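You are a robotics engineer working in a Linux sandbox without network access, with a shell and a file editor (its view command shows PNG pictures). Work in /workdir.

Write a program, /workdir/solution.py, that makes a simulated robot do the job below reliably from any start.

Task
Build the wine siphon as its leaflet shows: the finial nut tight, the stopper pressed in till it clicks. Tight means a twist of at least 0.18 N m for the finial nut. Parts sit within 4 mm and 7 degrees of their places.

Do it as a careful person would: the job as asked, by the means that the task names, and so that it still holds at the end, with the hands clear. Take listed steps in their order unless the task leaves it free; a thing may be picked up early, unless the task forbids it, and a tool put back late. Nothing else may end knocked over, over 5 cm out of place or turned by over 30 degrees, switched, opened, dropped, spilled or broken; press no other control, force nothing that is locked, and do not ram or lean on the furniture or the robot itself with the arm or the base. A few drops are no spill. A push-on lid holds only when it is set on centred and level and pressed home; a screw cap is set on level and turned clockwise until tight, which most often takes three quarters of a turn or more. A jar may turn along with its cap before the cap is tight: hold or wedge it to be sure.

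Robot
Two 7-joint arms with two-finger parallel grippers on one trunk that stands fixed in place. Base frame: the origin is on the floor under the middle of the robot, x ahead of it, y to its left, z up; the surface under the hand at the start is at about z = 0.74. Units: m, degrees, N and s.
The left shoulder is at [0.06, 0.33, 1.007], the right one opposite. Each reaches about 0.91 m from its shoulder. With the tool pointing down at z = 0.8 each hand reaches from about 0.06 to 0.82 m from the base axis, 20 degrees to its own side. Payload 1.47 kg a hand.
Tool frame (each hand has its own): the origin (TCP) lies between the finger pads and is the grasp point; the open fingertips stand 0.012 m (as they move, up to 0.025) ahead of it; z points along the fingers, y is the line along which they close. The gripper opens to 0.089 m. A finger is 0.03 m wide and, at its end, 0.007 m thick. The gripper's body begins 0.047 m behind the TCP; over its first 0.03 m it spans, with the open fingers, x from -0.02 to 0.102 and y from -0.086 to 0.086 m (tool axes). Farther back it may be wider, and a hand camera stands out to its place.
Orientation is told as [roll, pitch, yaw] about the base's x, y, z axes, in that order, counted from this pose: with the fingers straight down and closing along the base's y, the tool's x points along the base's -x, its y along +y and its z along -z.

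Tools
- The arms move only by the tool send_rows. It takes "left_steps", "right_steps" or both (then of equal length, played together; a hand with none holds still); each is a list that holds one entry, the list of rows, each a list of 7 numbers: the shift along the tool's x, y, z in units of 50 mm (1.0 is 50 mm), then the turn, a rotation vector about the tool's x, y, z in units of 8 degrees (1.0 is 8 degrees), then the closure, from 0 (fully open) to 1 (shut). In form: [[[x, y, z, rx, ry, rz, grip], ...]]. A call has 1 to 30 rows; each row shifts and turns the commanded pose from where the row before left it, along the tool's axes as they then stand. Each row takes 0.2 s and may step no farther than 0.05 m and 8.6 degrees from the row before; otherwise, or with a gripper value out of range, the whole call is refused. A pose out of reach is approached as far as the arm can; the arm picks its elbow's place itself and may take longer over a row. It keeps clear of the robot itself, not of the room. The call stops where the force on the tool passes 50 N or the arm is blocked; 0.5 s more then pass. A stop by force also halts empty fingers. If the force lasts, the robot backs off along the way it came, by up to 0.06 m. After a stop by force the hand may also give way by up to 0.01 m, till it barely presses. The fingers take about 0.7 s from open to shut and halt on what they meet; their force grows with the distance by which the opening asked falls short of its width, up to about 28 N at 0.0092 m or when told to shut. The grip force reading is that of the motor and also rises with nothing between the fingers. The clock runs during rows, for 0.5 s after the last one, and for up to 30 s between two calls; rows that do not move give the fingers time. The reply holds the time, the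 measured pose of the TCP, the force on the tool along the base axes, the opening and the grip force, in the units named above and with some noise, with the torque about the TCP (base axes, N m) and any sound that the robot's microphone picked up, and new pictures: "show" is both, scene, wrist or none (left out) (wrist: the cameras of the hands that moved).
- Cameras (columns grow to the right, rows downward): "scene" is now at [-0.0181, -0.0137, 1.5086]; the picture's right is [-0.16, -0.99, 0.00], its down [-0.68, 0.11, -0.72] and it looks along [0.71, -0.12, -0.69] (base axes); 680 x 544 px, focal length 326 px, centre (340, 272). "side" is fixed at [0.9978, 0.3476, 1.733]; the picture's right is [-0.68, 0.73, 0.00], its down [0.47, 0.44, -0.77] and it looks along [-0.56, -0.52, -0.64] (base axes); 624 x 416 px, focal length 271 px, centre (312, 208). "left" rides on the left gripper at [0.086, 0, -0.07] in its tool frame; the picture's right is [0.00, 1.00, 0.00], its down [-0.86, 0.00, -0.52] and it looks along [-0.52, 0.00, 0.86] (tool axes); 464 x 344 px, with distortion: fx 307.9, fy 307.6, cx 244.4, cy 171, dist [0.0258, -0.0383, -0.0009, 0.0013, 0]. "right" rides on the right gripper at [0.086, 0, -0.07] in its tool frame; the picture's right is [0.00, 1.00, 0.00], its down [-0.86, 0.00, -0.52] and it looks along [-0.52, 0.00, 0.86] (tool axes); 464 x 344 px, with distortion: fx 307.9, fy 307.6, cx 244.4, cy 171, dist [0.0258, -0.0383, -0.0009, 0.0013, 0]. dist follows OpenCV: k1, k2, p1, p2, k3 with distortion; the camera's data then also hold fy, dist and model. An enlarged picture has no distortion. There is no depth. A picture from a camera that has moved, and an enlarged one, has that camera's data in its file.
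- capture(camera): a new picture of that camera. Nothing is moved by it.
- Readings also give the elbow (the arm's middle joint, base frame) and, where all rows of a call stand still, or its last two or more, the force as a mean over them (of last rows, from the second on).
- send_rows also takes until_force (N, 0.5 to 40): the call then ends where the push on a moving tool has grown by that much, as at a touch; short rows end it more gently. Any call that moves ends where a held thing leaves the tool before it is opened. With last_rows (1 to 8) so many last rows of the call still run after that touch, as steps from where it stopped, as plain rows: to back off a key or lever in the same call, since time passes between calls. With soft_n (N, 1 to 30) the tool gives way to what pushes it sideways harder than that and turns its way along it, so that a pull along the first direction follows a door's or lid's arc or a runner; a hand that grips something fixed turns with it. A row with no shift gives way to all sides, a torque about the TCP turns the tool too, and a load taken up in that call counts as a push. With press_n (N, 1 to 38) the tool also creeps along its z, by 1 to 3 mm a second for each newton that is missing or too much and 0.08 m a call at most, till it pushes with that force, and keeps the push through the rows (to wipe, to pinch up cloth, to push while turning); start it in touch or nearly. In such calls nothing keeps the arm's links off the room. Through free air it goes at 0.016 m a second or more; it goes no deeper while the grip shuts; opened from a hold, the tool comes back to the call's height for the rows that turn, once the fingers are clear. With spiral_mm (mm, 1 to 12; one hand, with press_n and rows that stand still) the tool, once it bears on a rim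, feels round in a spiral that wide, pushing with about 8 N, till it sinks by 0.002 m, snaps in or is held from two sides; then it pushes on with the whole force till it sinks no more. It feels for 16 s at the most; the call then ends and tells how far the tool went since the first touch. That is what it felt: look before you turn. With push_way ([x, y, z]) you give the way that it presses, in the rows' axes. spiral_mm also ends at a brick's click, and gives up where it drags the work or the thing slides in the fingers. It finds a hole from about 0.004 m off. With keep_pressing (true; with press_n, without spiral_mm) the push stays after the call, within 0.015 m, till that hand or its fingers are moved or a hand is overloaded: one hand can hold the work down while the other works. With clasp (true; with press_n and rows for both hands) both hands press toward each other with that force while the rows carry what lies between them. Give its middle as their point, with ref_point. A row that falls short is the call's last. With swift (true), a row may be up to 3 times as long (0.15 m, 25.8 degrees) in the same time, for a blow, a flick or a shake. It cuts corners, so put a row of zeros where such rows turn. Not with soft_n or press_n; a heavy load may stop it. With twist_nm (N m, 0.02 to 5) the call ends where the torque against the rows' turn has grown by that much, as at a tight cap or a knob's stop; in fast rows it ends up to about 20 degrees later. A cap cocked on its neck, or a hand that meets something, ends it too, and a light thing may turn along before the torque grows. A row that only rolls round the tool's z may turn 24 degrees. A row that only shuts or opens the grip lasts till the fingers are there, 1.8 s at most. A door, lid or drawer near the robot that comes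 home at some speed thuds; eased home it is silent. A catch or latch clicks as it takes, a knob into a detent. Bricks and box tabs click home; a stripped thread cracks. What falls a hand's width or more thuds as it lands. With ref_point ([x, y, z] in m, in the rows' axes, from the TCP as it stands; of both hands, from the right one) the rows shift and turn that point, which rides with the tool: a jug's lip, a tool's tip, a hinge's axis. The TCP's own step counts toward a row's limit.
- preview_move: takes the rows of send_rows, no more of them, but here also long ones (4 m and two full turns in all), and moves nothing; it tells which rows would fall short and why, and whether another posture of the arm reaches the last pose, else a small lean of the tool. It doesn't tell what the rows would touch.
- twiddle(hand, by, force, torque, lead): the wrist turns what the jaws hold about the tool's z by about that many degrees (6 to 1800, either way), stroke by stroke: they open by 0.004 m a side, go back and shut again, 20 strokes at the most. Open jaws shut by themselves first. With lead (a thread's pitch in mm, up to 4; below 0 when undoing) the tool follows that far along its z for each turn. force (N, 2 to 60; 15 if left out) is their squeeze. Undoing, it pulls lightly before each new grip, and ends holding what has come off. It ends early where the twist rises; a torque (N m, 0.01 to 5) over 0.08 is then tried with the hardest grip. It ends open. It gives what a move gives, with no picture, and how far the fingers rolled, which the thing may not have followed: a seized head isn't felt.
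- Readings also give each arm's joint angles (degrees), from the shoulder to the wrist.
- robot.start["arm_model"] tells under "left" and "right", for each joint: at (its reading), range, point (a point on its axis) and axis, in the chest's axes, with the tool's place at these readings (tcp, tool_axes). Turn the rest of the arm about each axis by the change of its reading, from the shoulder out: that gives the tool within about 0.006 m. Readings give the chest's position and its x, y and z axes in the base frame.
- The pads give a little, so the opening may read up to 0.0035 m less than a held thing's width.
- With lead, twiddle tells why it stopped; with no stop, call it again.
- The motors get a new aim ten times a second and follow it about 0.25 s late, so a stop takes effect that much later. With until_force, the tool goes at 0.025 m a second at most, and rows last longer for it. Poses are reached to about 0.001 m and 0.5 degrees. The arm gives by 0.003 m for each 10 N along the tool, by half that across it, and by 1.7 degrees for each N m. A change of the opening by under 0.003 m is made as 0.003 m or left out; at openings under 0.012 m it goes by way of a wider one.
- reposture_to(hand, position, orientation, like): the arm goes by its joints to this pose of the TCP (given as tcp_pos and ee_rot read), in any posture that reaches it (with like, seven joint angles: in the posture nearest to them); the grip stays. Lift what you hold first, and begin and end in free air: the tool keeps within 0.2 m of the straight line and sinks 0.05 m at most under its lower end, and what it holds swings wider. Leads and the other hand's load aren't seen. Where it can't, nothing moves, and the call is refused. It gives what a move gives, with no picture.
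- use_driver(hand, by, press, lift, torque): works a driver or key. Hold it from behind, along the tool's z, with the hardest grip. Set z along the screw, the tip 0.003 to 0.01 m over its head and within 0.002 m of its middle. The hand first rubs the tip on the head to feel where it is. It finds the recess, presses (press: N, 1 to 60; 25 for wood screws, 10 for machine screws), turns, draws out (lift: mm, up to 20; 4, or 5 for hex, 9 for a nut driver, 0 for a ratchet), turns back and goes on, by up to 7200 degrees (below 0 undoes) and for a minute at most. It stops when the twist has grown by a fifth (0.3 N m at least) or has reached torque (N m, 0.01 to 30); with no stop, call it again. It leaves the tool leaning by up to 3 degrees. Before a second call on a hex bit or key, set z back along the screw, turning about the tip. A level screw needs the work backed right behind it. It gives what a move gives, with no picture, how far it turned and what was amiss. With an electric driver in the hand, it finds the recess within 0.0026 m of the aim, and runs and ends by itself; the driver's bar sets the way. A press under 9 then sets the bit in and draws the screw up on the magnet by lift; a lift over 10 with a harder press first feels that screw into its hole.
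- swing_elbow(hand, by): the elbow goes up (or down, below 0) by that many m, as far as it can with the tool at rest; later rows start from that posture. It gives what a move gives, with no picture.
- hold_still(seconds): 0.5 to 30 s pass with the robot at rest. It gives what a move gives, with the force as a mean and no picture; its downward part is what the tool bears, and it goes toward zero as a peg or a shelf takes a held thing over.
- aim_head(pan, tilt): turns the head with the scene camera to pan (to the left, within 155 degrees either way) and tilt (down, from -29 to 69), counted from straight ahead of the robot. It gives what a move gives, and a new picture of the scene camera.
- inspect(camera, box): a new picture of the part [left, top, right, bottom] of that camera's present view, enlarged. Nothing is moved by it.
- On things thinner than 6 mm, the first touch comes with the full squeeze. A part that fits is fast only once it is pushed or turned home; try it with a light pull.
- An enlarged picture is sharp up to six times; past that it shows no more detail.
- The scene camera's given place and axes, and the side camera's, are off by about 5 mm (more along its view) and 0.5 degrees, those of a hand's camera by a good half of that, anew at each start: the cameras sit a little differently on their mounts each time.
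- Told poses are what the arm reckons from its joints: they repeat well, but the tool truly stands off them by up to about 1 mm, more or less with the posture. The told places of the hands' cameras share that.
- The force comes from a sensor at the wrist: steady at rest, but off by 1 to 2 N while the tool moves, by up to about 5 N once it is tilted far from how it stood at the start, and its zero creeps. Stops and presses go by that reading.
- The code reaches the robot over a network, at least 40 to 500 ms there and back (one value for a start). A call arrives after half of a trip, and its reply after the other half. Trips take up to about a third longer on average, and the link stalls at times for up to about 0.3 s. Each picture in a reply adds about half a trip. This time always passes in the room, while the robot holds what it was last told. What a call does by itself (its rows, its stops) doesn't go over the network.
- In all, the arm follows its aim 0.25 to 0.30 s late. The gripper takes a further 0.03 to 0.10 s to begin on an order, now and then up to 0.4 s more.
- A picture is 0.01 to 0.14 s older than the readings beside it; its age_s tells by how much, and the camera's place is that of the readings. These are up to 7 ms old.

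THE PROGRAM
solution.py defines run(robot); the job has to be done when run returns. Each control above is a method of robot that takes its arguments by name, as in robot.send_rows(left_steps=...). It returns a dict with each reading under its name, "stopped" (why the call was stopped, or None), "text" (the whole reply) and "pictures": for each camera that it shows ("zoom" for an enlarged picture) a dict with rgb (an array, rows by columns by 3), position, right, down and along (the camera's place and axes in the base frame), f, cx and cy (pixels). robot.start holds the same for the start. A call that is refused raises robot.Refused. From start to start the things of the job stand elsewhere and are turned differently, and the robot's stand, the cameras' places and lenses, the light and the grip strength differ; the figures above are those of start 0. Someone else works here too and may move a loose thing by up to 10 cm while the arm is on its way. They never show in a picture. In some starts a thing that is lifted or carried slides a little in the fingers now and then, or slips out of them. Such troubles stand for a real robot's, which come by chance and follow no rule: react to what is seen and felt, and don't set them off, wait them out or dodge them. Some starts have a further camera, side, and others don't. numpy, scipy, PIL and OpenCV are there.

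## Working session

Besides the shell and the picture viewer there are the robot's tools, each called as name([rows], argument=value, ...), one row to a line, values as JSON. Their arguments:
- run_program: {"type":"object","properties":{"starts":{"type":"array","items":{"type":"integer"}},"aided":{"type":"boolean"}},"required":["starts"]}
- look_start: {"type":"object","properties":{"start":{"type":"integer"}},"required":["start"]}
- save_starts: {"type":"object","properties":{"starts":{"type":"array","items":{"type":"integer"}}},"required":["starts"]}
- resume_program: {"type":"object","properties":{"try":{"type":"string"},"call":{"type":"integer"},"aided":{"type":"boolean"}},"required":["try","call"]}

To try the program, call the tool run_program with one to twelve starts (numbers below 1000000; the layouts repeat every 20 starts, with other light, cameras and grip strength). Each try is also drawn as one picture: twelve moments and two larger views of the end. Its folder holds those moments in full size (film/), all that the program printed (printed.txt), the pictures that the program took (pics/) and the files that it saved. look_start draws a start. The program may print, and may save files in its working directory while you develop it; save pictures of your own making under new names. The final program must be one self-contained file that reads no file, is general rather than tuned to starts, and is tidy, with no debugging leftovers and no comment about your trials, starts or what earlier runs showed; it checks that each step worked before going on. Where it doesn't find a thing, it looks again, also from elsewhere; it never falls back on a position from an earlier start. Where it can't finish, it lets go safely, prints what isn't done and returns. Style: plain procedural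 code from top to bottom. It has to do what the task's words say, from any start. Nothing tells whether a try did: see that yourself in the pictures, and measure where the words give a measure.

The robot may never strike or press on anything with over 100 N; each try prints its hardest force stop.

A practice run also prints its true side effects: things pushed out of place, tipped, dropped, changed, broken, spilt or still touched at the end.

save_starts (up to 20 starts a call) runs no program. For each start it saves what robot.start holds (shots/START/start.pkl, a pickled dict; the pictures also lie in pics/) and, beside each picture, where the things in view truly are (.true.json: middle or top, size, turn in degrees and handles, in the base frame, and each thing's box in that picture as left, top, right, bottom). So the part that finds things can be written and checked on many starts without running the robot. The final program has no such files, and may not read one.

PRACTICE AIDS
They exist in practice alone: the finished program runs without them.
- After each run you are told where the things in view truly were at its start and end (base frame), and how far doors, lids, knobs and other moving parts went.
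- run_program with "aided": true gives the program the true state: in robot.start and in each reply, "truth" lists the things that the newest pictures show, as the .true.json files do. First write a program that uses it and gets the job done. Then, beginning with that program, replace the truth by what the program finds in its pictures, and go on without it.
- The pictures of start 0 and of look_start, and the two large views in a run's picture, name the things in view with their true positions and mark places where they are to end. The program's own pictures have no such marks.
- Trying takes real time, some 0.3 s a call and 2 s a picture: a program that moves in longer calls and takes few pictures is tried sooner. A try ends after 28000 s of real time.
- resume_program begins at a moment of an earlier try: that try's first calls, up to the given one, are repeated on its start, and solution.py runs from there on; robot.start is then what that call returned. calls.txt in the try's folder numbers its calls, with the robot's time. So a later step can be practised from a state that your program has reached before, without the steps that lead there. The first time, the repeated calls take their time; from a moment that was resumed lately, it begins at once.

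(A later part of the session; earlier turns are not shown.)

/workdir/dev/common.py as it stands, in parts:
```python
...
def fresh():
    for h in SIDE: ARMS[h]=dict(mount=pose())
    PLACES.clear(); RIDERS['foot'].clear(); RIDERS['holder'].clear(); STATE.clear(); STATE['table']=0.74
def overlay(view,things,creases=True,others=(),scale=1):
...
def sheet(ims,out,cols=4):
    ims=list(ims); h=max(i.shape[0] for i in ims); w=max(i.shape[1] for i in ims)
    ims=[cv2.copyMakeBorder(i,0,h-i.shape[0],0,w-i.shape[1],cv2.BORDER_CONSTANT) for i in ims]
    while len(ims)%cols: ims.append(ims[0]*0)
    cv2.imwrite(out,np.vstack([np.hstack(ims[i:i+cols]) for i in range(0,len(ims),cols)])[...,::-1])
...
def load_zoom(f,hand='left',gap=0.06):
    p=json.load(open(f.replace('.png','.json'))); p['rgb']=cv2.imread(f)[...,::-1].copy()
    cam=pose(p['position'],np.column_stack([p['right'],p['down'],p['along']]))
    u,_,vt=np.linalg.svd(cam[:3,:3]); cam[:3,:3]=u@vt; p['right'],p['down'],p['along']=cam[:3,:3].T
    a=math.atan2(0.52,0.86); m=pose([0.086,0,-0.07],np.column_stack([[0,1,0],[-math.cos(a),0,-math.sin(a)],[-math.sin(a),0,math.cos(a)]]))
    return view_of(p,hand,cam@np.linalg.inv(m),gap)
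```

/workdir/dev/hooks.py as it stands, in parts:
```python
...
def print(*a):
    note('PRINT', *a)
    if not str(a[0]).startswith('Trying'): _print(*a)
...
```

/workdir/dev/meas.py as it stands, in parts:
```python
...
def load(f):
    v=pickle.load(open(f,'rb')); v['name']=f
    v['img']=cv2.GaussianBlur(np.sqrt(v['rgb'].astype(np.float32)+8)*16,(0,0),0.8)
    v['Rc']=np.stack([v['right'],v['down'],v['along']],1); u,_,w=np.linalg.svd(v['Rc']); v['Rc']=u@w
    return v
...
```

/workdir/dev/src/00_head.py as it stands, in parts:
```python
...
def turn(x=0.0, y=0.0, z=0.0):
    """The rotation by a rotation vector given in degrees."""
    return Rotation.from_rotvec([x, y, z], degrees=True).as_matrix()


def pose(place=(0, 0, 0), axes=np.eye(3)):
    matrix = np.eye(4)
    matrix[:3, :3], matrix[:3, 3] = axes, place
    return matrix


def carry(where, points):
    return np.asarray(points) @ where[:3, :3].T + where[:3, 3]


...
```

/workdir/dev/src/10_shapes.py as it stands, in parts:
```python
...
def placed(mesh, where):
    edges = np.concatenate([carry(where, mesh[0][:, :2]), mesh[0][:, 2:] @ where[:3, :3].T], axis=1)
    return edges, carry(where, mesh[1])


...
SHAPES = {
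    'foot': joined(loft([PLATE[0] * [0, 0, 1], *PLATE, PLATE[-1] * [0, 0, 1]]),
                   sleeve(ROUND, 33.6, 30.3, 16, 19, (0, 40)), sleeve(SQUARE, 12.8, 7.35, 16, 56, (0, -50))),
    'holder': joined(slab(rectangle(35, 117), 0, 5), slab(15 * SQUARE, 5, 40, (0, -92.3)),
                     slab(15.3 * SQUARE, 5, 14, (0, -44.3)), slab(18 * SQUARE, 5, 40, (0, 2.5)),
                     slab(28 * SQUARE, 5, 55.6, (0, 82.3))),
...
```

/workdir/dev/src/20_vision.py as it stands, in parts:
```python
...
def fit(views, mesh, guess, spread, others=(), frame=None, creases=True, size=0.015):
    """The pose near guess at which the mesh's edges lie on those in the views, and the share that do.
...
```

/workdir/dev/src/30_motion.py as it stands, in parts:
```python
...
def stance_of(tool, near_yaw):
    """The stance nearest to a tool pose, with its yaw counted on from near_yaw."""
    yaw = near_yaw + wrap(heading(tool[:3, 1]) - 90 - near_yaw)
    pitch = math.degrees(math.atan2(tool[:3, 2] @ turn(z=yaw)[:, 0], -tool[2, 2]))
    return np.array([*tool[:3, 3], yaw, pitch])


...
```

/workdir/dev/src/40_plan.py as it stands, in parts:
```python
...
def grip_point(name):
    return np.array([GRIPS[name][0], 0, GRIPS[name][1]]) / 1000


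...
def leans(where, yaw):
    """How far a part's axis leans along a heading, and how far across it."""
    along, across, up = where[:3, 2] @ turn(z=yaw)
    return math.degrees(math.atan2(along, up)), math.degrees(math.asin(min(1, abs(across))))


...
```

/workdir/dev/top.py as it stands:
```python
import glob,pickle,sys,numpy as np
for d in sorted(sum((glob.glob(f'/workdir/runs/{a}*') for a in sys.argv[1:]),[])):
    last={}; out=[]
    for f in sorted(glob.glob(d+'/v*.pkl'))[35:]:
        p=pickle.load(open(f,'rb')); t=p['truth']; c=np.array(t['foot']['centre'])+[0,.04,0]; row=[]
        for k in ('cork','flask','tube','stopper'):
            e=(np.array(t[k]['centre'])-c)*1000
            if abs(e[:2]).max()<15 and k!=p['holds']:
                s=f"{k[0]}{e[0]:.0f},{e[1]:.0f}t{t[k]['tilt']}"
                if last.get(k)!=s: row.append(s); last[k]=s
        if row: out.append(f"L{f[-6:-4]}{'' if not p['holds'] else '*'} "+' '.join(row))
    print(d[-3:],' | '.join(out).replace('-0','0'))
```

```bash
cd /workdir/dev; python3 top.py 023 | cut -c1-250; for s in 206 213 218 219; do grep -E "centre|press|plan (cork|flask|tube|stop)" ../runs/023_start$s/log.txt | cut -c8-130; echo; done; python3 - <<'E'
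import json
t=json.load(open('/workdir/shots/0/pics/000_scene.true.json')) if 0 else None
import glob
f=glob.glob('/workdir/shots/0/**/*scene*.true.json',recursive=True)[0]
d=json.load(open(f))
for x in (d if isinstance(d,list) else d['things']):
    if 'leaflet' in x['name']: print(x)
E
```

```text
200 
201 
206 L48 c0,1t1 | L53* c1,1t1 | L54 c0,1t1 f1,1t1 | L59* c1,1t1 f2,1t1 | L60 t3,0t1 | L65* f2,0t1 | L66 c1,0t1 s3,0t1
207 L48 c0,0t1 | L53* c0,0t0 | L54 c0,0t1 f-1,0t1 | L60 t-1,0t1 | L65* f0,-1t1 t0,-1t1 | L66 s0,0t1
212 L47 c0,1t1 | L53 c0,0t1 f-1,0t1 | L58* f-1,1t1 | L59 f-1,0t1 t-1,0t1 | L64* c0,1t1 f0,0t1 t0,0t1 | L65 c1,0t1 t1,0t1 s1,0t1
213 L60 c0,0t1 | L65* c0,1t1 | L66 f-1,0t1 | L72 t0,2t1 | L77* c1,1t1 f0,0t1 t1,2t1 | L78 c1,0t1 t2,2t1 s2,2t1
214 L48 c0,0t1 | L53* c1,-1t1 | L54 c1,0t1 f0,0t1 | L59* f1,0t1 | L60 t0,1t1 | L65* c2,0t1 f2,-1t1 t2,0t1 | L66 t1,0t1 s1,0t1
215 L50 c0,1t1 | L55* c0,1t0 | L56 c0,1t1 f0,0t1 | L62 t0,0t1 | L67* c1,0t1 f1,-1t1 t2,0t1 | L68 t1,0t1 s1,1t1
216 L57 c0,1t1 | L63 f0,2t1 | L69 t1,3t1 | L74* f0,1t1 t0,2t1 | L75 c0,0t1 f0,0t1 t1,1t1 s1,2t1
217 L60 c-1,1t1 | L65* c-1,0t1 | L66 c-1,1t1 f-1,0t1 | L72 t0,-1t1 | L77* f0,0t1 t0,1t0 | L78 c-1,0t1 t0,1t1 s0,1t1
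218 L83 c1,0t1 | L88* c0,1t0 | L89 c0,1t1 f0,1t1 | L95 t-1,1t1 | L00* c2,1t1 f2,0t1 t1,0t1 | L01 c1,1t1 f1,0t1 t0,0t1 s0,0t1
219 L52 c1,1t1 | L57* c1,0t0 | L58 c1,0t1 f1,0t1 | L64 t1,0t1 | L69* f1,-1t1 t0,0t1 | L70 s0,0t1
L42 plan cork right [   0.74    -0.275    0.774 -120.     -11.   ] [   0.682   -0.045    0.895 -135.102  -11.   ] [-8.   0.
L47 centre cork [1.4 0.1]
L48 plan flask left [ 0.682  0.272  0.907 52.444 33.   ] [ 0.67  -0.05   0.991  0.189 33.   ] [ 1.5  0.  20.1]
L53 centre flask [ 0.3 -0.9]
L54 plan tube left [  0.677   0.207   0.846  97.279 -33.   ] [  0.679  -0.045   1.014 135.16  -33.   ] [-9.   0.  22.8]
L59 centre tube [-0.8 -0.9]
L60 plan stopper left [  0.672   0.161   0.786  82.401 -33.   ] [  0.678  -0.044   1.029 134.307 -33.   ] [-8.   0.  22.8]
L64 press [-0.3  2.1 19.3] [-0.4  0.   2.6 -0.1  1.6] True
L65 centre stopper [-0.1 -0.5]

L54 plan cork right [  0.494  -0.335   0.771 -60.      0.   ] [  0.626   0.003   0.892 -29.96    0.   ] [-4.   0.  17.4]
L59 centre cork [-0.2 -0.7]
L60 plan flask left [ 0.654  0.314  0.907 58.395 22.   ] [ 0.624 -0.002  0.99  14.916 22.   ] [ 0.   0.  18.6]
L65 centre flask [1.6 0.1]
L66 plan tube left [ 0.656  0.241  0.846 43.368 22.   ] [ 0.629  0.002  1.014 -0.086 22.   ] [ 8.   0.  22.2]
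L71 centre tube [ 5.4 -0.7]
L72 plan stopper left [  0.655   0.196   0.786  88.26  -22.   ] [  0.63    0.004   1.029 119.903 -22.   ] [-6.5  0.  22.2]
L76 press [ 0.   1.1 19.5] [-0.6 -0.3  2.3 -0.2  0.7] True
L77 centre stopper [ 1.7 -0.5]

L72 plan cork right [  0.612  -0.354   0.776 -75.    -22.   ] [   0.679    0.054    0.897 -119.695  -22.   ] [-10.    0.   
L77 plan cork right [   0.631   -0.254    0.776 -119.883  -22.   ] [   0.679    0.054    0.897 -119.695  -22.   ] [-10.    
L82 centre cork [-1.1 -0.7]
L83 plan flask left [  0.606   0.394   0.907  92.812 -22.   ] [  0.676   0.055   0.99  134.951 -22.   ] [ 0.   0.  18.6]
L88 centre flask [ 0.5 -0.5]
L89 plan tube left [ 0.607  0.302  0.846 47.684 33.   ] [ 0.675  0.052  1.014 14.806 33.   ] [ 9.   0.  22.8]
L94 centre tube [-0.  -2.1]
L95 plan stopper left [  0.613   0.262   0.786  77.642 -22.   ] [  0.677   0.054   1.029 134.81  -22.   ] [-6.5  0.  22.2]
L99 press [ 0.   2.3 19. ] [ 0.  -0.2  2.5 -0.4  1.1] True
L100 centre stopper [-3.4 -1.3]

L46 plan cork right [  0.436  -0.45    0.771 -75.      0.   ] [  0.527   0.053   0.892 -30.034   0.   ] [-4.   0.  17.4]
L51 centre cork [-0.7 -1.2]
L52 plan flask left [ 0.517  0.373  0.903 55.731  0.   ] [ 0.531  0.051  0.986 30.072  0.   ] [ 0.   0.  13.1]
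L57 centre flask [-2.   0.7]
L58 plan tube left [ 0.511  0.294  0.841 40.663  0.   ] [ 0.531  0.051  1.009 30.17   0.   ] [ 0.   0.  19.5]
L63 centre tube [-1.9 -1.5]
L64 plan stopper left [ 0.508  0.248  0.782 70.623  0.   ] [ 0.531  0.051  1.025 45.311  0.   ] [ 0.  0. 19.]
L68 press [ 0.2  1.5 18.6] [-0.6 -0.2  1.5 -0.1 -0.4] True
L69 centre stopper [-0.8 -0.2]

{'name': 'tap leaflet', 'centre': [0.811, 0.13, 0.873], 'size': [0.42, 0.193, 0.265], 'yaw': 90.0, 'tilt': 0, 'foot_top_z': [0.74, 1.005], 'box': [196, 213, 325, 303]}
```

```bash
cd /workdir/runs; python3 - <<'E'
import glob,re,numpy as np
np.set_printoptions(precision=1,suppress=True,linewidth=200)
def vec(l): return np.array(l[l.index('[')+1:l.index(']')].split(),float)
R={}
for f in sorted(glob.glob('02[13]*/log.txt')+glob.glob('019*/log.txt')):
    last={}; feet={}
    for l in open(f):
        if 'true err' in l: last[l.split()[4]]=vec(l)[:2]
        if ' insert ' in l and 'foot' in last:
            feet[l.split()[3]]=last['foot']; R.setdefault('foot@'+l.split()[3],[]).append(last['foot'])
        if ' centre ' in l:
            n=l.split()[3]
            R.setdefault('now '+n,[]).append(last[n]-last['foot']); R.setdefault('part '+n,[]).append(last[n])
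            early=np.mean([feet[k] for k in ('dish','cup','post','arm','leaf') if k in feet],axis=0)
            R.setdefault('early '+n,[]).append(last[n]-early)
for k in sorted(R): a=np.array(R[k]); print(k,len(a),'mean',a.mean(0),'sd',a.std(0),'max',np.linalg.norm(a,axis=1).max().round(1))
E
```

```text
early cork 28 mean [ 0.2 -0.7] sd [0.5 0.6] max 1.8
early flask 26 mean [0.9 0.3] sd [1.9 1.2] max 7.6
early stopper 22 mean [-0.2 -0.2] sd [0.8 0.7] max 2.4
early tube 26 mean [ 0.3 -0. ] sd [0.6 0.5] max 1.6
foot@arm 33 mean [-0.2  0.3] sd [0.7 0.9] max 3.6
foot@cork 28 mean [-0.2 -0. ] sd [0.7 0.6] max 1.9
foot@cup 35 mean [0.  0.2] sd [0.7 0.6] max 2.5
foot@dish 35 mean [0.1 0.2] sd [0.6 0.7] max 2.9
foot@flask 26 mean [-0.3  0.5] sd [0.8 0.8] max 3.1
foot@leaf 35 mean [-0.2  0.5] sd [0.9 0.7] max 2.8
foot@nut 41 mean [-0.6  0.9] sd [0.8 0.7] max 2.3
foot@post 37 mean [-0.2  0.9] sd [0.8 0.9] max 3.5
foot@stopper 22 mean [0.2 0.6] sd [1.2 0.8] max 3.1
foot@tube 26 mean [0.1 0.8] sd [0.9 0.8] max 3.0
now cork 28 mean [ 0.2 -0.4] sd [0.6 0.4] max 1.8
now flask 26 mean [0.6 0.1] sd [1.8 1.3] max 7.6
now stopper 22 mean [-0.4 -0.2] sd [1.2 1.2] max 3.4
now tube 26 mean [-0.3 -0.4] sd [1.1 0.6] max 4.4
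part cork 28 mean [ 0.1 -0.3] sd [0.6 0.6] max 2.3
part flask 26 mean [0.8 0.7] sd [1.9 1.1] max 7.3
part stopper 22 mean [-0.3  0.1] sd [0.6 0.7] max 2.2
part tube 26 mean [0.1 0.3] sd [0.8 0.6] max 2.1
```

```bash
cd /workdir/dev; cat > /tmp/c.py <<'E'
exec(open('/workdir/dev/common.py').read())
def mount(run,hand):
    for f in sorted(glob.glob(f'/workdir/runs/{run}/v*.pkl'))[10:]:
        p=pickle.load(open(f,'rb'))
        if p['hand']==hand: return np.linalg.inv(p['view']['tool'])@p['view']['camera']
fresh(); M=mount('023_start207','left'); ims=[]
F=pose([0.48,0.06,0.74])
for n,gap in ((83,.076),(98,.045),(100,.045),(109,.066)):
    v=load_zoom(f'/workdir/runs/022_start207/pics/{n:03d}_zoom.png','left',gap); v['camera']=v['tool']@M
    st=stance_of(v['tool'],0); print(n,(st*[1000,1000,1000,1,1]).round(1))
    f,s=fit([v],SHAPES['foot'],F,(2,2,0,0,0,0.3)); print('  foot',s,f[:3,3]*1000)
    oth=[placed(SHAPES['foot'],f)[1]]; th=[]
    if n in (98,100):
        g=pose(carry(v['tool'],[0,0,0.0151])-grip_point('cup')); print('  nominal',g[:3,3]*1000)
        for sp,ax in (((0.4,0.3,0.4,0.5,1,0.5),v['tool'][:3,:3]),((2,0.5,4,1.5,7,1.5),v['tool'][:3,:3]),((0.6,0.3,5,1,7,1),turn(z=st[3]))):
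            w,s=fit([v],SHAPES['cup'],g,sp,[],pose(carry(g,grip_point('cup')),ax)); print('  cup',round(s,2),w[:3,3]*1000,leans(w,st[3]))
        oth.append(placed(SHAPES['cup'],w)[1]); th.append((SHAPES['cup'],w))
    if n==109:
        w,s=fit([v],SHAPES['cup'],pose([0.48,0.1,0.76]),(3,3,0,0,0,0)); print('  cup',round(s,2),w[:3,3]*1000); oth.append(placed(SHAPES['cup'],w)[1])
        w,s=fit([v],SHAPES['cup'],pose([0.48,0.1,0.76]),(1,1,0.2,.7,.7,0)); print('  cup near',round(s,2),w[:3,3]*1000); th.append((SHAPES['cup'],w))
    d,s=fit([v],SHAPES['dish'],f@pose([0,0.04,0.016]),(1,1,0,0.3,0.3,0),oth); print('  dish',round(s,2),d[:3,3]*1000)
    ims.append(overlay(v,[(SHAPES['dish'],d)]+th,True,oth[:1],2)[200:600,250:700])
sheet(ims,'/tmp/a.png',2)
E
OMP_NUM_THREADS=1 python3 /tmp/c.py
```

```text
83 [478.5  98.2 821.9  29.3   0. ]
  foot 0.7101125622536691 [479.4   60.12 740.  ]
  dish 0.86 [479.94  99.77 756.  ]
98 [480.9 103.1 876.3  59.7 -21.7]
  foot 0.7028911418125641 [479.39  60.07 740.  ]
  nominal [478.09  98.3  820.3 ]
  cup 0.63 [478.23  98.37 820.15] (-0.42443133880913775, 0.21739877563116322)
  cup 0.65 [478.51  98.72 819.04] (-0.49206090274577435, 0.5870324625990707)
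  cup 0.65 [478.47  98.68 819.2 ] (-0.4979606950236597, 0.47570744465822634)
  dish 0.65 [478.48  98.06 756.  ]
100 [480.2 102.3 836.6  59.6 -22.2]
  foot 0.6993836795553139 [479.57  60.3  740.  ]
  nominal [477.35  97.35 780.64]
  cup 0.72 [477.45  97.07 780.51] (0.01911267939709781, 0.3501557607230583)
  cup 0.73 [477.69  97.36 779.69] (-0.10156726342439876, 0.5004390709289941)
  cup 0.73 [477.68  97.29 779.73] (-0.024698341075227895, 0.5425605965798488)
  dish 0.64 [480.17  99.86 756.  ]
109 [481.8 100.2 865.4  59.6 -21.7]
  foot 0.7818083160766837 [479.46  60.52 740.  ]
  cup 0.72 [479.35  95.94 760.  ]
  cup near 0.73 [479.66  96.75 759.97]
  dish 0.68 [480.3   99.82 756.  ]
```

View /tmp/a.png

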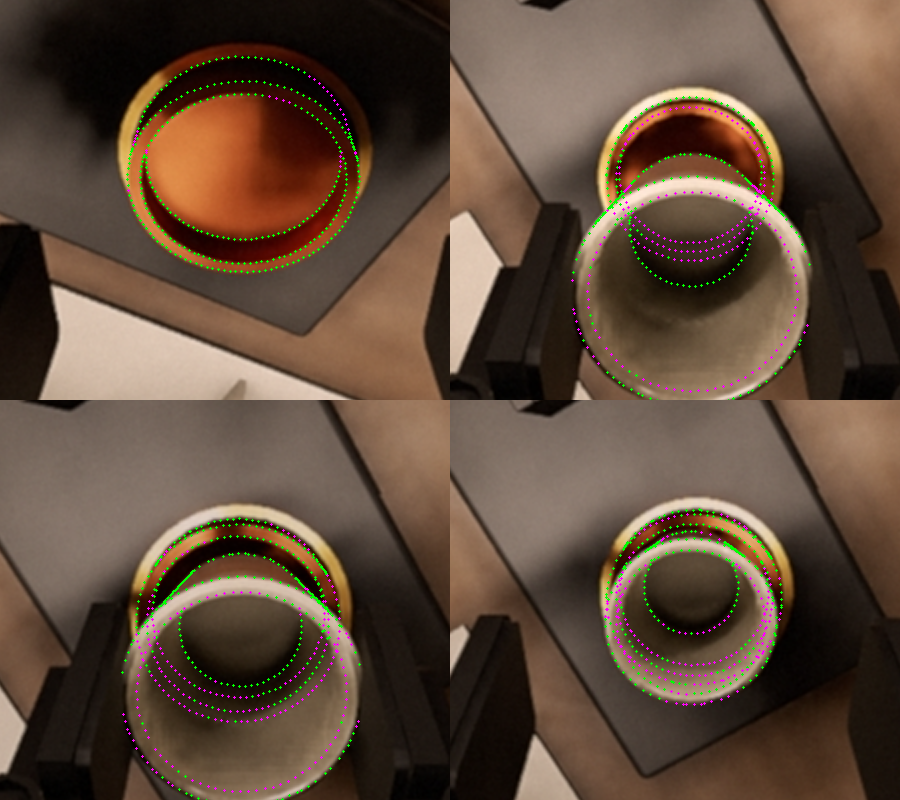

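```bash
cd /workdir; python3 - <<'E'
import cv2,numpy as np
a=cv2.imread('start0/pics/000_side.png'); b=cv2.imread('runs/023_start200/pics/000_side.png') 
c=cv2.imread('runs/022_start204/pics/000_side.png'); d=cv2.imread('runs/022_start204/pics/135_zoom.png')
ims=[cv2.resize(x,(780,520),interpolation=cv2.INTER_CUBIC) for x in (b if b is not None else a,c,d,cv2.imread('runs/022_start204/pics/000_scene.png')[130:330,100:400])]
cv2.imwrite('/tmp/a.png',np.vstack([np.hstack(ims[:2]),np.hstack(ims[2:])]))
E
```

```text
(no output)
```

View /tmp/a.png

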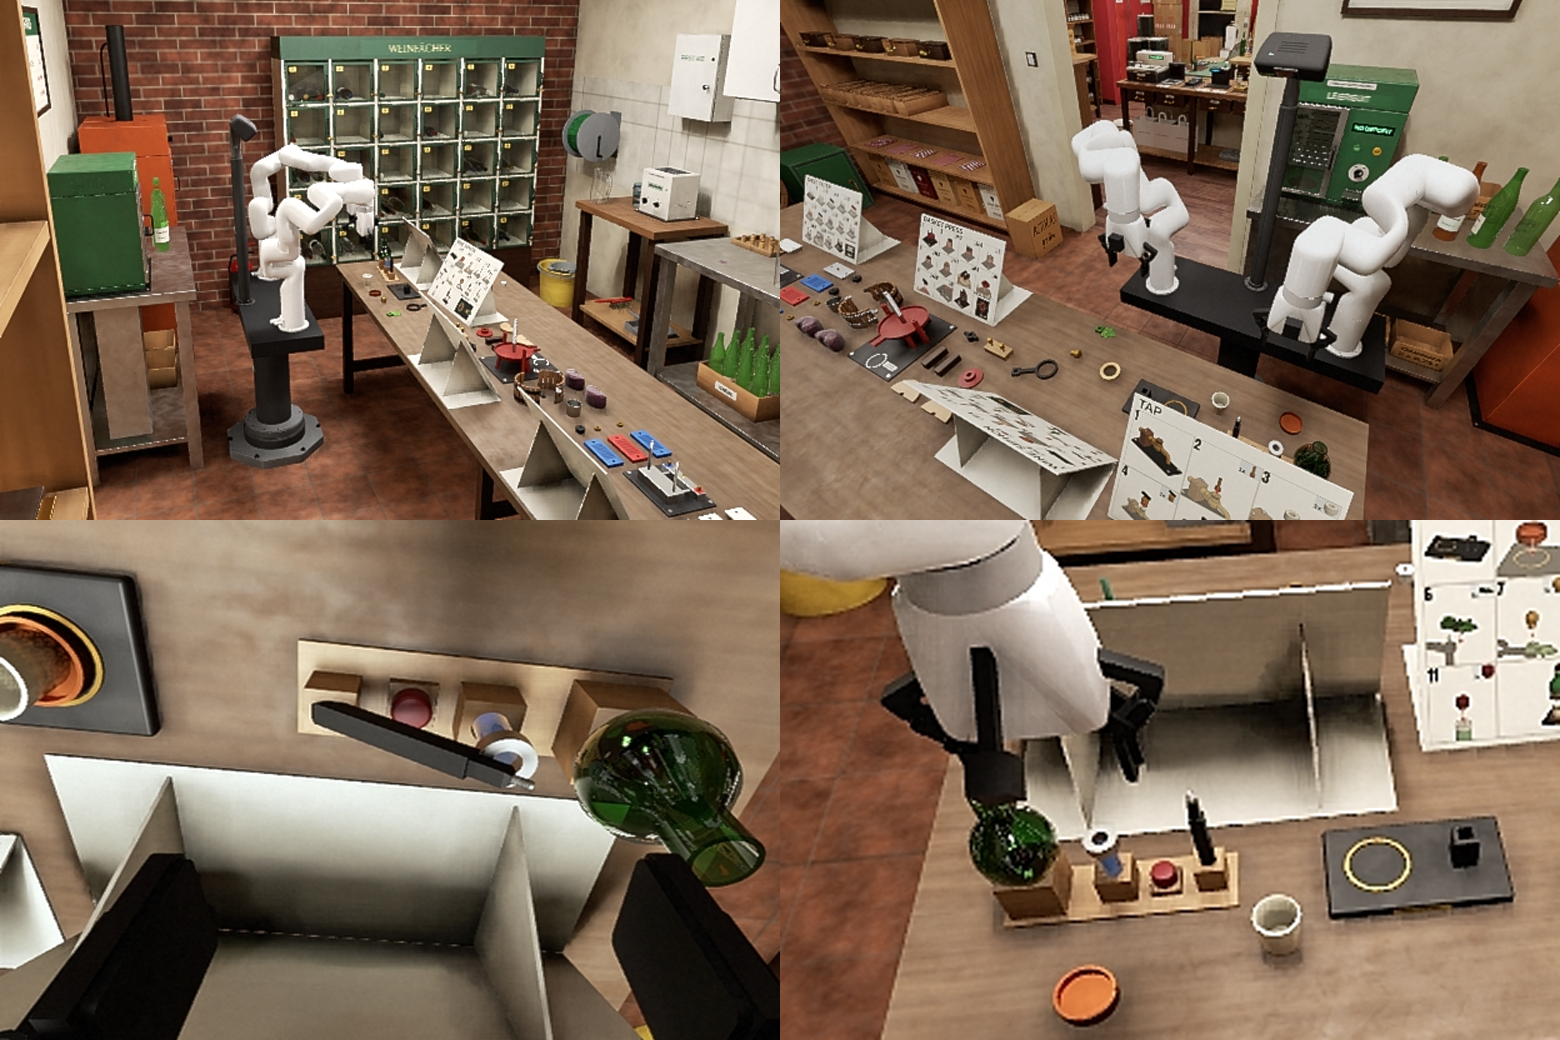

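```bash
cd /workdir/dev; ls; wc -l src/*; cat src/00_head* src/10_shapes*
```

```text
build.py
cal004.pkl
collect.py
common.py
ed.py
fall.sh
gather.py
hooks.py
inject.py
keep
lg.py
lib0.py
lib1.py
m_finger.py
m_foot.py
m_foot2.py
m_more.py
m_parts.py
meas.py
mkworld.py
mont.py
pm.py
rect.py
s_sheet.py
samples.py
sched.py
src
st.py
t_bare.py
t_bias.py
t_cal.py
t_cal2.py
t_col.py
t_col2.py
t_det.py
t_fall.py
t_fit.py
t_plan.py
t_plan2.py
t_seg.py
t_stud.py
top.py
tr.py
vs.py
wm.py
zs.py
   68 src/00_head.py
  134 src/10_shapes.py
  176 src/20_vision.py
  386 src/25_find.py
  110 src/30_motion.py
  194 src/40_plan.py
  624 src/50_steps.py
 1692 total
"""Builds the wine siphon, part by part in the order of its leaflet.

The hand cameras find each part by the outline of its shape. A part is looked at again just
before it is taken, measured in the fingers together with its seat, lowered by feel, and
looked at once more after it is let go.
"""
import itertools
import math

import cv2
import numpy as np
from numpy.lib.stride_tricks import sliding_window_view
from scipy import fft
from scipy.spatial.transform import Rotation


class Trouble(Exception):
    """A step has not worked."""


TABLE = 0.74
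SIDE = {'left': 1, 'right': -1}
STATE = {}      # the robot, its newest reply, the table's tint and what else stands on it
ARMS = {}       # for each hand: its commanded pose, its grip, its camera's offset and what it holds
PLACES = {}     # for each thing that stands somewhere: its pose as last seen
RIDERS = {'foot': [], 'holder': []}     # the parts that are built, and those that wait in the holder
LOST = set()    # the things that are no longer where they were seen
RANDOM = np.random.default_rng(1)


# ---------------------------------------------------------------- poses

def turn(x=0.0, y=0.0, z=0.0):
    """The rotation by a rotation vector given in degrees."""
    return Rotation.from_rotvec([x, y, z], degrees=True).as_matrix()


def pose(place=(0, 0, 0), axes=np.eye(3)):
    matrix = np.eye(4)
    matrix[:3, :3], matrix[:3, 3] = axes, place
    return matrix


def carry(where, points):
    return np.asarray(points) @ where[:3, :3].T + where[:3, 3]


def heading(vector):
    return math.degrees(math.atan2(vector[1], vector[0]))


def angle_between(a, b):
    return math.degrees(math.atan2(np.linalg.norm(np.cross(a, b)), np.dot(a, b)))


def wrap(angle, period=360):
    return (angle + period / 2) % period - period / 2


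def tool_pose(stance):
    """A stance is x, y, z, yaw and pitch; with pitch above 0 the camera's side is the low one."""
    return pose(stance[:3], turn(z=stance[3]) @ turn(y=-stance[4]) @ np.diag([-1.0, 1.0, -1.0]))


def raised(stance, by):
    return np.asarray(stance) + [0, 0, by, 0, 0]


# ---------------------------------------------------------------- shapes (given in mm, kept in m)

def loft(rings):
    """A mesh through equally long rings: its edges (two ends, two face normals) and its triangles."""
    here = np.array(rings, float) / 1000
    onward = np.roll(here, -1, axis=1)
    normals = np.cross(onward[1:] - here[:-1], here[1:] - onward[:-1])
    normals /= np.linalg.norm(normals, axis=2, keepdims=True) + 1e-18
    edges = [np.stack([here[:-1], here[1:], normals, np.roll(normals, 1, axis=1)], axis=2),
             np.stack([here[1:-1], onward[1:-1], normals[:-1], normals[1:]], axis=2)]
    if np.allclose(here[0], here[-1]):
        edges.append(np.stack([here[0], onward[0], normals[-1], normals[0]], axis=1))
    faces = [np.stack([here[:-1], onward[:-1], onward[1:]], axis=2),
             np.stack([here[:-1], onward[1:], here[1:]], axis=2)]
    return np.concatenate([e.reshape(-1, 4, 3) for e in edges]), np.concatenate(faces).reshape(-1, 3, 3)


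def ring(outline, z):
    return np.column_stack([outline, np.full(len(outline), z)])


def rectangle(a, b):
    return np.array([[a, b], [-a, b], [-a, -b], [a, -b]], float)


def solid(outline, profile, at=(0, 0)):
    """The outline, scaled and raised by each pair of the profile."""
    return loft([ring(outline * scale + at, z) for scale, z in profile])


def slab(outline, bottom, top, at=(0, 0)):
    return solid(outline, [(0, bottom), (1, bottom), (1, top), (0, top)], at)


def sleeve(outline, outer, inner, bottom, top, at=(0, 0)):
    return solid(outline, [(outer, bottom), (outer, top), (inner, top), (inner, bottom), (outer, bottom)], at)


def joined(*meshes):
    return np.concatenate([m[0] for m in meshes]), np.concatenate([m[1] for m in meshes])


def placed(mesh, where):
    edges = np.concatenate([carry(where, mesh[0][:, :2]), mesh[0][:, 2:] @ where[:3, :3].T], axis=1)
    return edges, carry(where, mesh[1])


SQUARE = rectangle(1, 1)
ROUND = 1.003 * np.array([[math.cos(a), math.sin(a)] for a in np.arange(32) * math.pi / 16])
BLADE = np.array([(50.9, 11.7), (40.8, 12.9), (37.9, 26.7), (26, 18.8), (16.2, 23.7)])
PLATE = [ring(rectangle(55 - inset, 95 - inset), z)
         for inset, z in ((2.7, 0), (0.3, 2.5), (0.3, 13.5), (0.6, 14.7), (1.5, 15.6), (2.7, 16))]
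SHAPES = {
    'foot': joined(loft([PLATE[0] * [0, 0, 1], *PLATE, PLATE[-1] * [0, 0, 1]]),
                   sleeve(ROUND, 33.6, 30.3, 16, 19, (0, 40)), sleeve(SQUARE, 12.8, 7.35, 16, 56, (0, -50))),
    'holder': joined(slab(rectangle(35, 117), 0, 5), slab(15 * SQUARE, 5, 40, (0, -92.3)),
                     slab(15.3 * SQUARE, 5, 14, (0, -44.3)), slab(18 * SQUARE, 5, 40, (0, 2.5)),
                     slab(28 * SQUARE, 5, 55.6, (0, 82.3))),
    'dish': solid(ROUND, [(0, 0), (29, 0), (29, 14), (25.8, 14), (25.8, 4), (0, 4)]),
    'cup': solid(ROUND, [(0, 0), (19, 0), (23, 47.6), (20, 47.6), (16, 4), (0, 4)]),
    'post': joined(solid(SQUARE, [(0, 0), (5, 0), (7, 2), (7, 101), (5, 101), (5, 120.5), (3, 124), (0, 124)]),
                   solid(ROUND, [(0, 124), (3, 124), (3, 133.5), (2, 135), (0, 135)])),
    'arm': joined(sleeve(SQUARE, 11.9, 5.5, 0, 12), slab(rectangle(22.8, 6), 0, 12, (34.7, 0)),
                  sleeve(ROUND, 33, 26, 0, 12, (90, 0))),
    'leaf': joined(sleeve(SQUARE, 11.9, 5.7, 0, 12),
                   slab(np.array([(61.7, 0), *BLADE, (10.5, 0), *BLADE[::-1] * [1, -1]]) - [30, 0], 0, 2.8, (30, 0))),
    'nut': solid(ROUND, [(0, 0), (9, 0), (9, 11.2), (13.2, 14.1), (13.2, 25.3), (3, 35.2), (0, 35.2)]),
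    'cork': solid(ROUND, [(24.5, 0), (24.5, 8), (30, 8), (30, 18), (21, 18), (21, 0), (24.5, 0)]),
    'flask': solid(ROUND, [(0, 0), (4.5, 0), (7, 12), (20, 35), (20, 49.5), (27.5, 50), (34, 60), (38.3, 70),
                           (39.8, 80), (38.3, 90), (35, 100), (27.5, 110), (19.5, 120), (15.5, 127), (15.5, 154),
                           (12.4, 154), (12.4, 127), (0, 127)]),
    'tube': solid(ROUND, [(0, 0), (6.5, 0), (10.4, 5), (10.4, 70), (16, 70), (16, 82), (8.35, 82), (8.35, 60),
                          (0, 60)]),
    'stopper': solid(ROUND, [(0, 0), (6.5, 0), (7.9, 1.5), (7.9, 9), (13, 9), (13, 22.3), (12.6, 23.7),
                             (11.7, 24.6), (10.3, 25), (0, 25)]),
}
IN_HOLDER = {'post': pose([0, -0.0923, 0.005]), 'stopper': pose([0, -0.0443, 0.005]),
             'tube': pose([0, 0.0025, 0.005]), 'flask': pose([0, 0.0823, 0.0057])}
RESTS = {'dish': [0], 'cup': [0, 85], 'post': [0, 90], 'arm': [0], 'leaf': [0], 'nut': [0, 90, 70], 'cork': [0],
         'flask': [0, 63], 'tube': [0, 86], 'stopper': [0, 90, 180]}      # the tilts at which a part comes to rest
TOPPLING = ('post', 'flask', 'tube')
PERIODS = {'foot': 360, 'holder': 360, 'arm': 360, 'leaf': 360, 'post': 90}
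TINTS = {'dish': (0.08, -0.09, 0.2), 'nut': (0.07, -0.23, 0.1), 'leaf': (-0.15, -0.11, 0.1),
         'cup': (-0.03, 0, 0.08), 'cork': (-0.01, -0.03, 0.08)}
# Weights for the logarithms of red, green and blue, whose sum is about 1 higher on a part than on wood.
COLOURS = {'dish': (4, 0, -2), 'cup': (-3, 4, 3), 'post': (-5, 0, 3), 'arm': (-5, 0, 3), 'leaf': (-5, 6, -1),
           'nut': (1, 3, -4), 'cork': (1, 4, -2), 'flask': (-3, 3, -1), 'tube': (-3, 0, 3), 'stopper': (2, -3, 1)}

# In the leaflet's order: what a part goes into, where it enters, how deep it goes, how far above that it may
# come to rest in the fingers (all in mm) and the push that it may take (N). The arm's weight leans the post a little.
SEATS = {'dish': ('foot', (0, 40, 19), 3, 1.4, 3), 'cup': ('dish', (0, 0, 14), 10, 2.8, 3),
         'post': ('foot', (0, -50, 56), 40, 3.5, 10), 'arm': ('foot', (0, -49.7, 151), 34, 3.5, 10),
         'leaf': ('foot', (0, -48.7, 151), 22, 5.6, 8), 'nut': ('foot', (0, -48.6, 151), 3.5, 2.2, 3),
         'cork': ('arm', (90, 0, 12), 8, 2.5, 3), 'flask': ('cork', (0, 0, 18), 50, 3.5, 6),
         'tube': ('flask', (0, 0, 154), 70, 3.5, 6), 'stopper': ('tube', (0, 0, 82), 7.3, 2.5, 6)}
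SEAT_YAWS = {'arm': 90, 'leaf': -90}
DROOPS = {'arm': pose([0, 0, 0.001], turn(y=4.2)), 'leaf': pose([0, 0, 0.004], turn(y=13))}    # until the nut is tight
MAY_LEAN = {'dish': 2.4, 'arm': 9, 'leaf': 20}
PLAY = {'cork': 0.0012, 'flask': 0.0007, 'tube': 0.0015, 'stopper': 0.0015}
THREAD = 0.0062

# Where the pads take a part (x, z), how low they may come, its width there and the opening around it (mm).
GRIPS = {'dish': (0, 9.5, 5, 58, 76), 'cup': (0, 42, 28, 45, 66), 'post': (0, 92, 60, 14, 34),
         'arm': (35, 7, 2, 12, 32), 'leaf': (0, 8.5, 4.5, 24, 44), 'nut': (0, 19.7, 2.5, 27, 46),
         'cork': (0, 14, 10, 60, 78), 'flask': (0, 144, 132, 31, 52), 'tube': (0, 77, 71.5, 32, 48),
         'stopper': (0, 18, 11.5, 26, 40)}

WIDEST = 0.0888
POSTURE = [25, -45, -25, 134, -16, 86, -130]
LOOKOUTS = [[(0.33, 0.33, 0.28), (0.33, 0.1, 0.28), (0.5, 0.1, 0.32), (0.5, 0.33, 0.32)],
            [(0.42, 0.48, 0.32), (0.42, 0.21, 0.32), (0.58, 0.21, 0.34), (0.56, 0.46, 0.34)]]
SEEN = 0.35     # the share of a thing's edges that has to show for it to count as seen


def finger_reach(gap):
    """How far the fingertips stand ahead of the TCP at this opening."""
    return float(np.interp(gap, [0, 0.013, 0.026, 0.044, 0.062, 0.076, WIDEST],
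                           [0.0245, 0.0255, 0.0255, 0.024, 0.0211, 0.0176, 0.0127]))


def finger_mesh(gap, whole=True):
    """Both fingers in the tool's frame: pad, plate and rib, and if whole the knuckle too."""
    tip, inside = finger_reach(gap) * 1000, gap * 500
    layers = [(15.3, 1.4, 41, 2.1, 0, 2.4), (15.9, 0, 41, 2.7, 2.4, 6.9), (7.5, 10.5, 53, 1, 6.9, 14)]
    pieces = []
    for half, front, back, bevel, near, far in layers + whole * [(13, 38, 66, 1, 2, 30)]:
        outline = np.array([(half, tip - back), (half, tip - front - bevel), (half - bevel, tip - front),
                            (bevel - half, tip - front), (-half, tip - front - bevel), (-half, tip - back)])
        middle = outline.mean(axis=0)
        pieces += [slab(outline - middle, inside + near, inside + far, middle),
                   slab(outline - middle, -inside - far, -inside - near, middle)]
    return placed(joined(*pieces), pose(axes=turn(x=90)))
```

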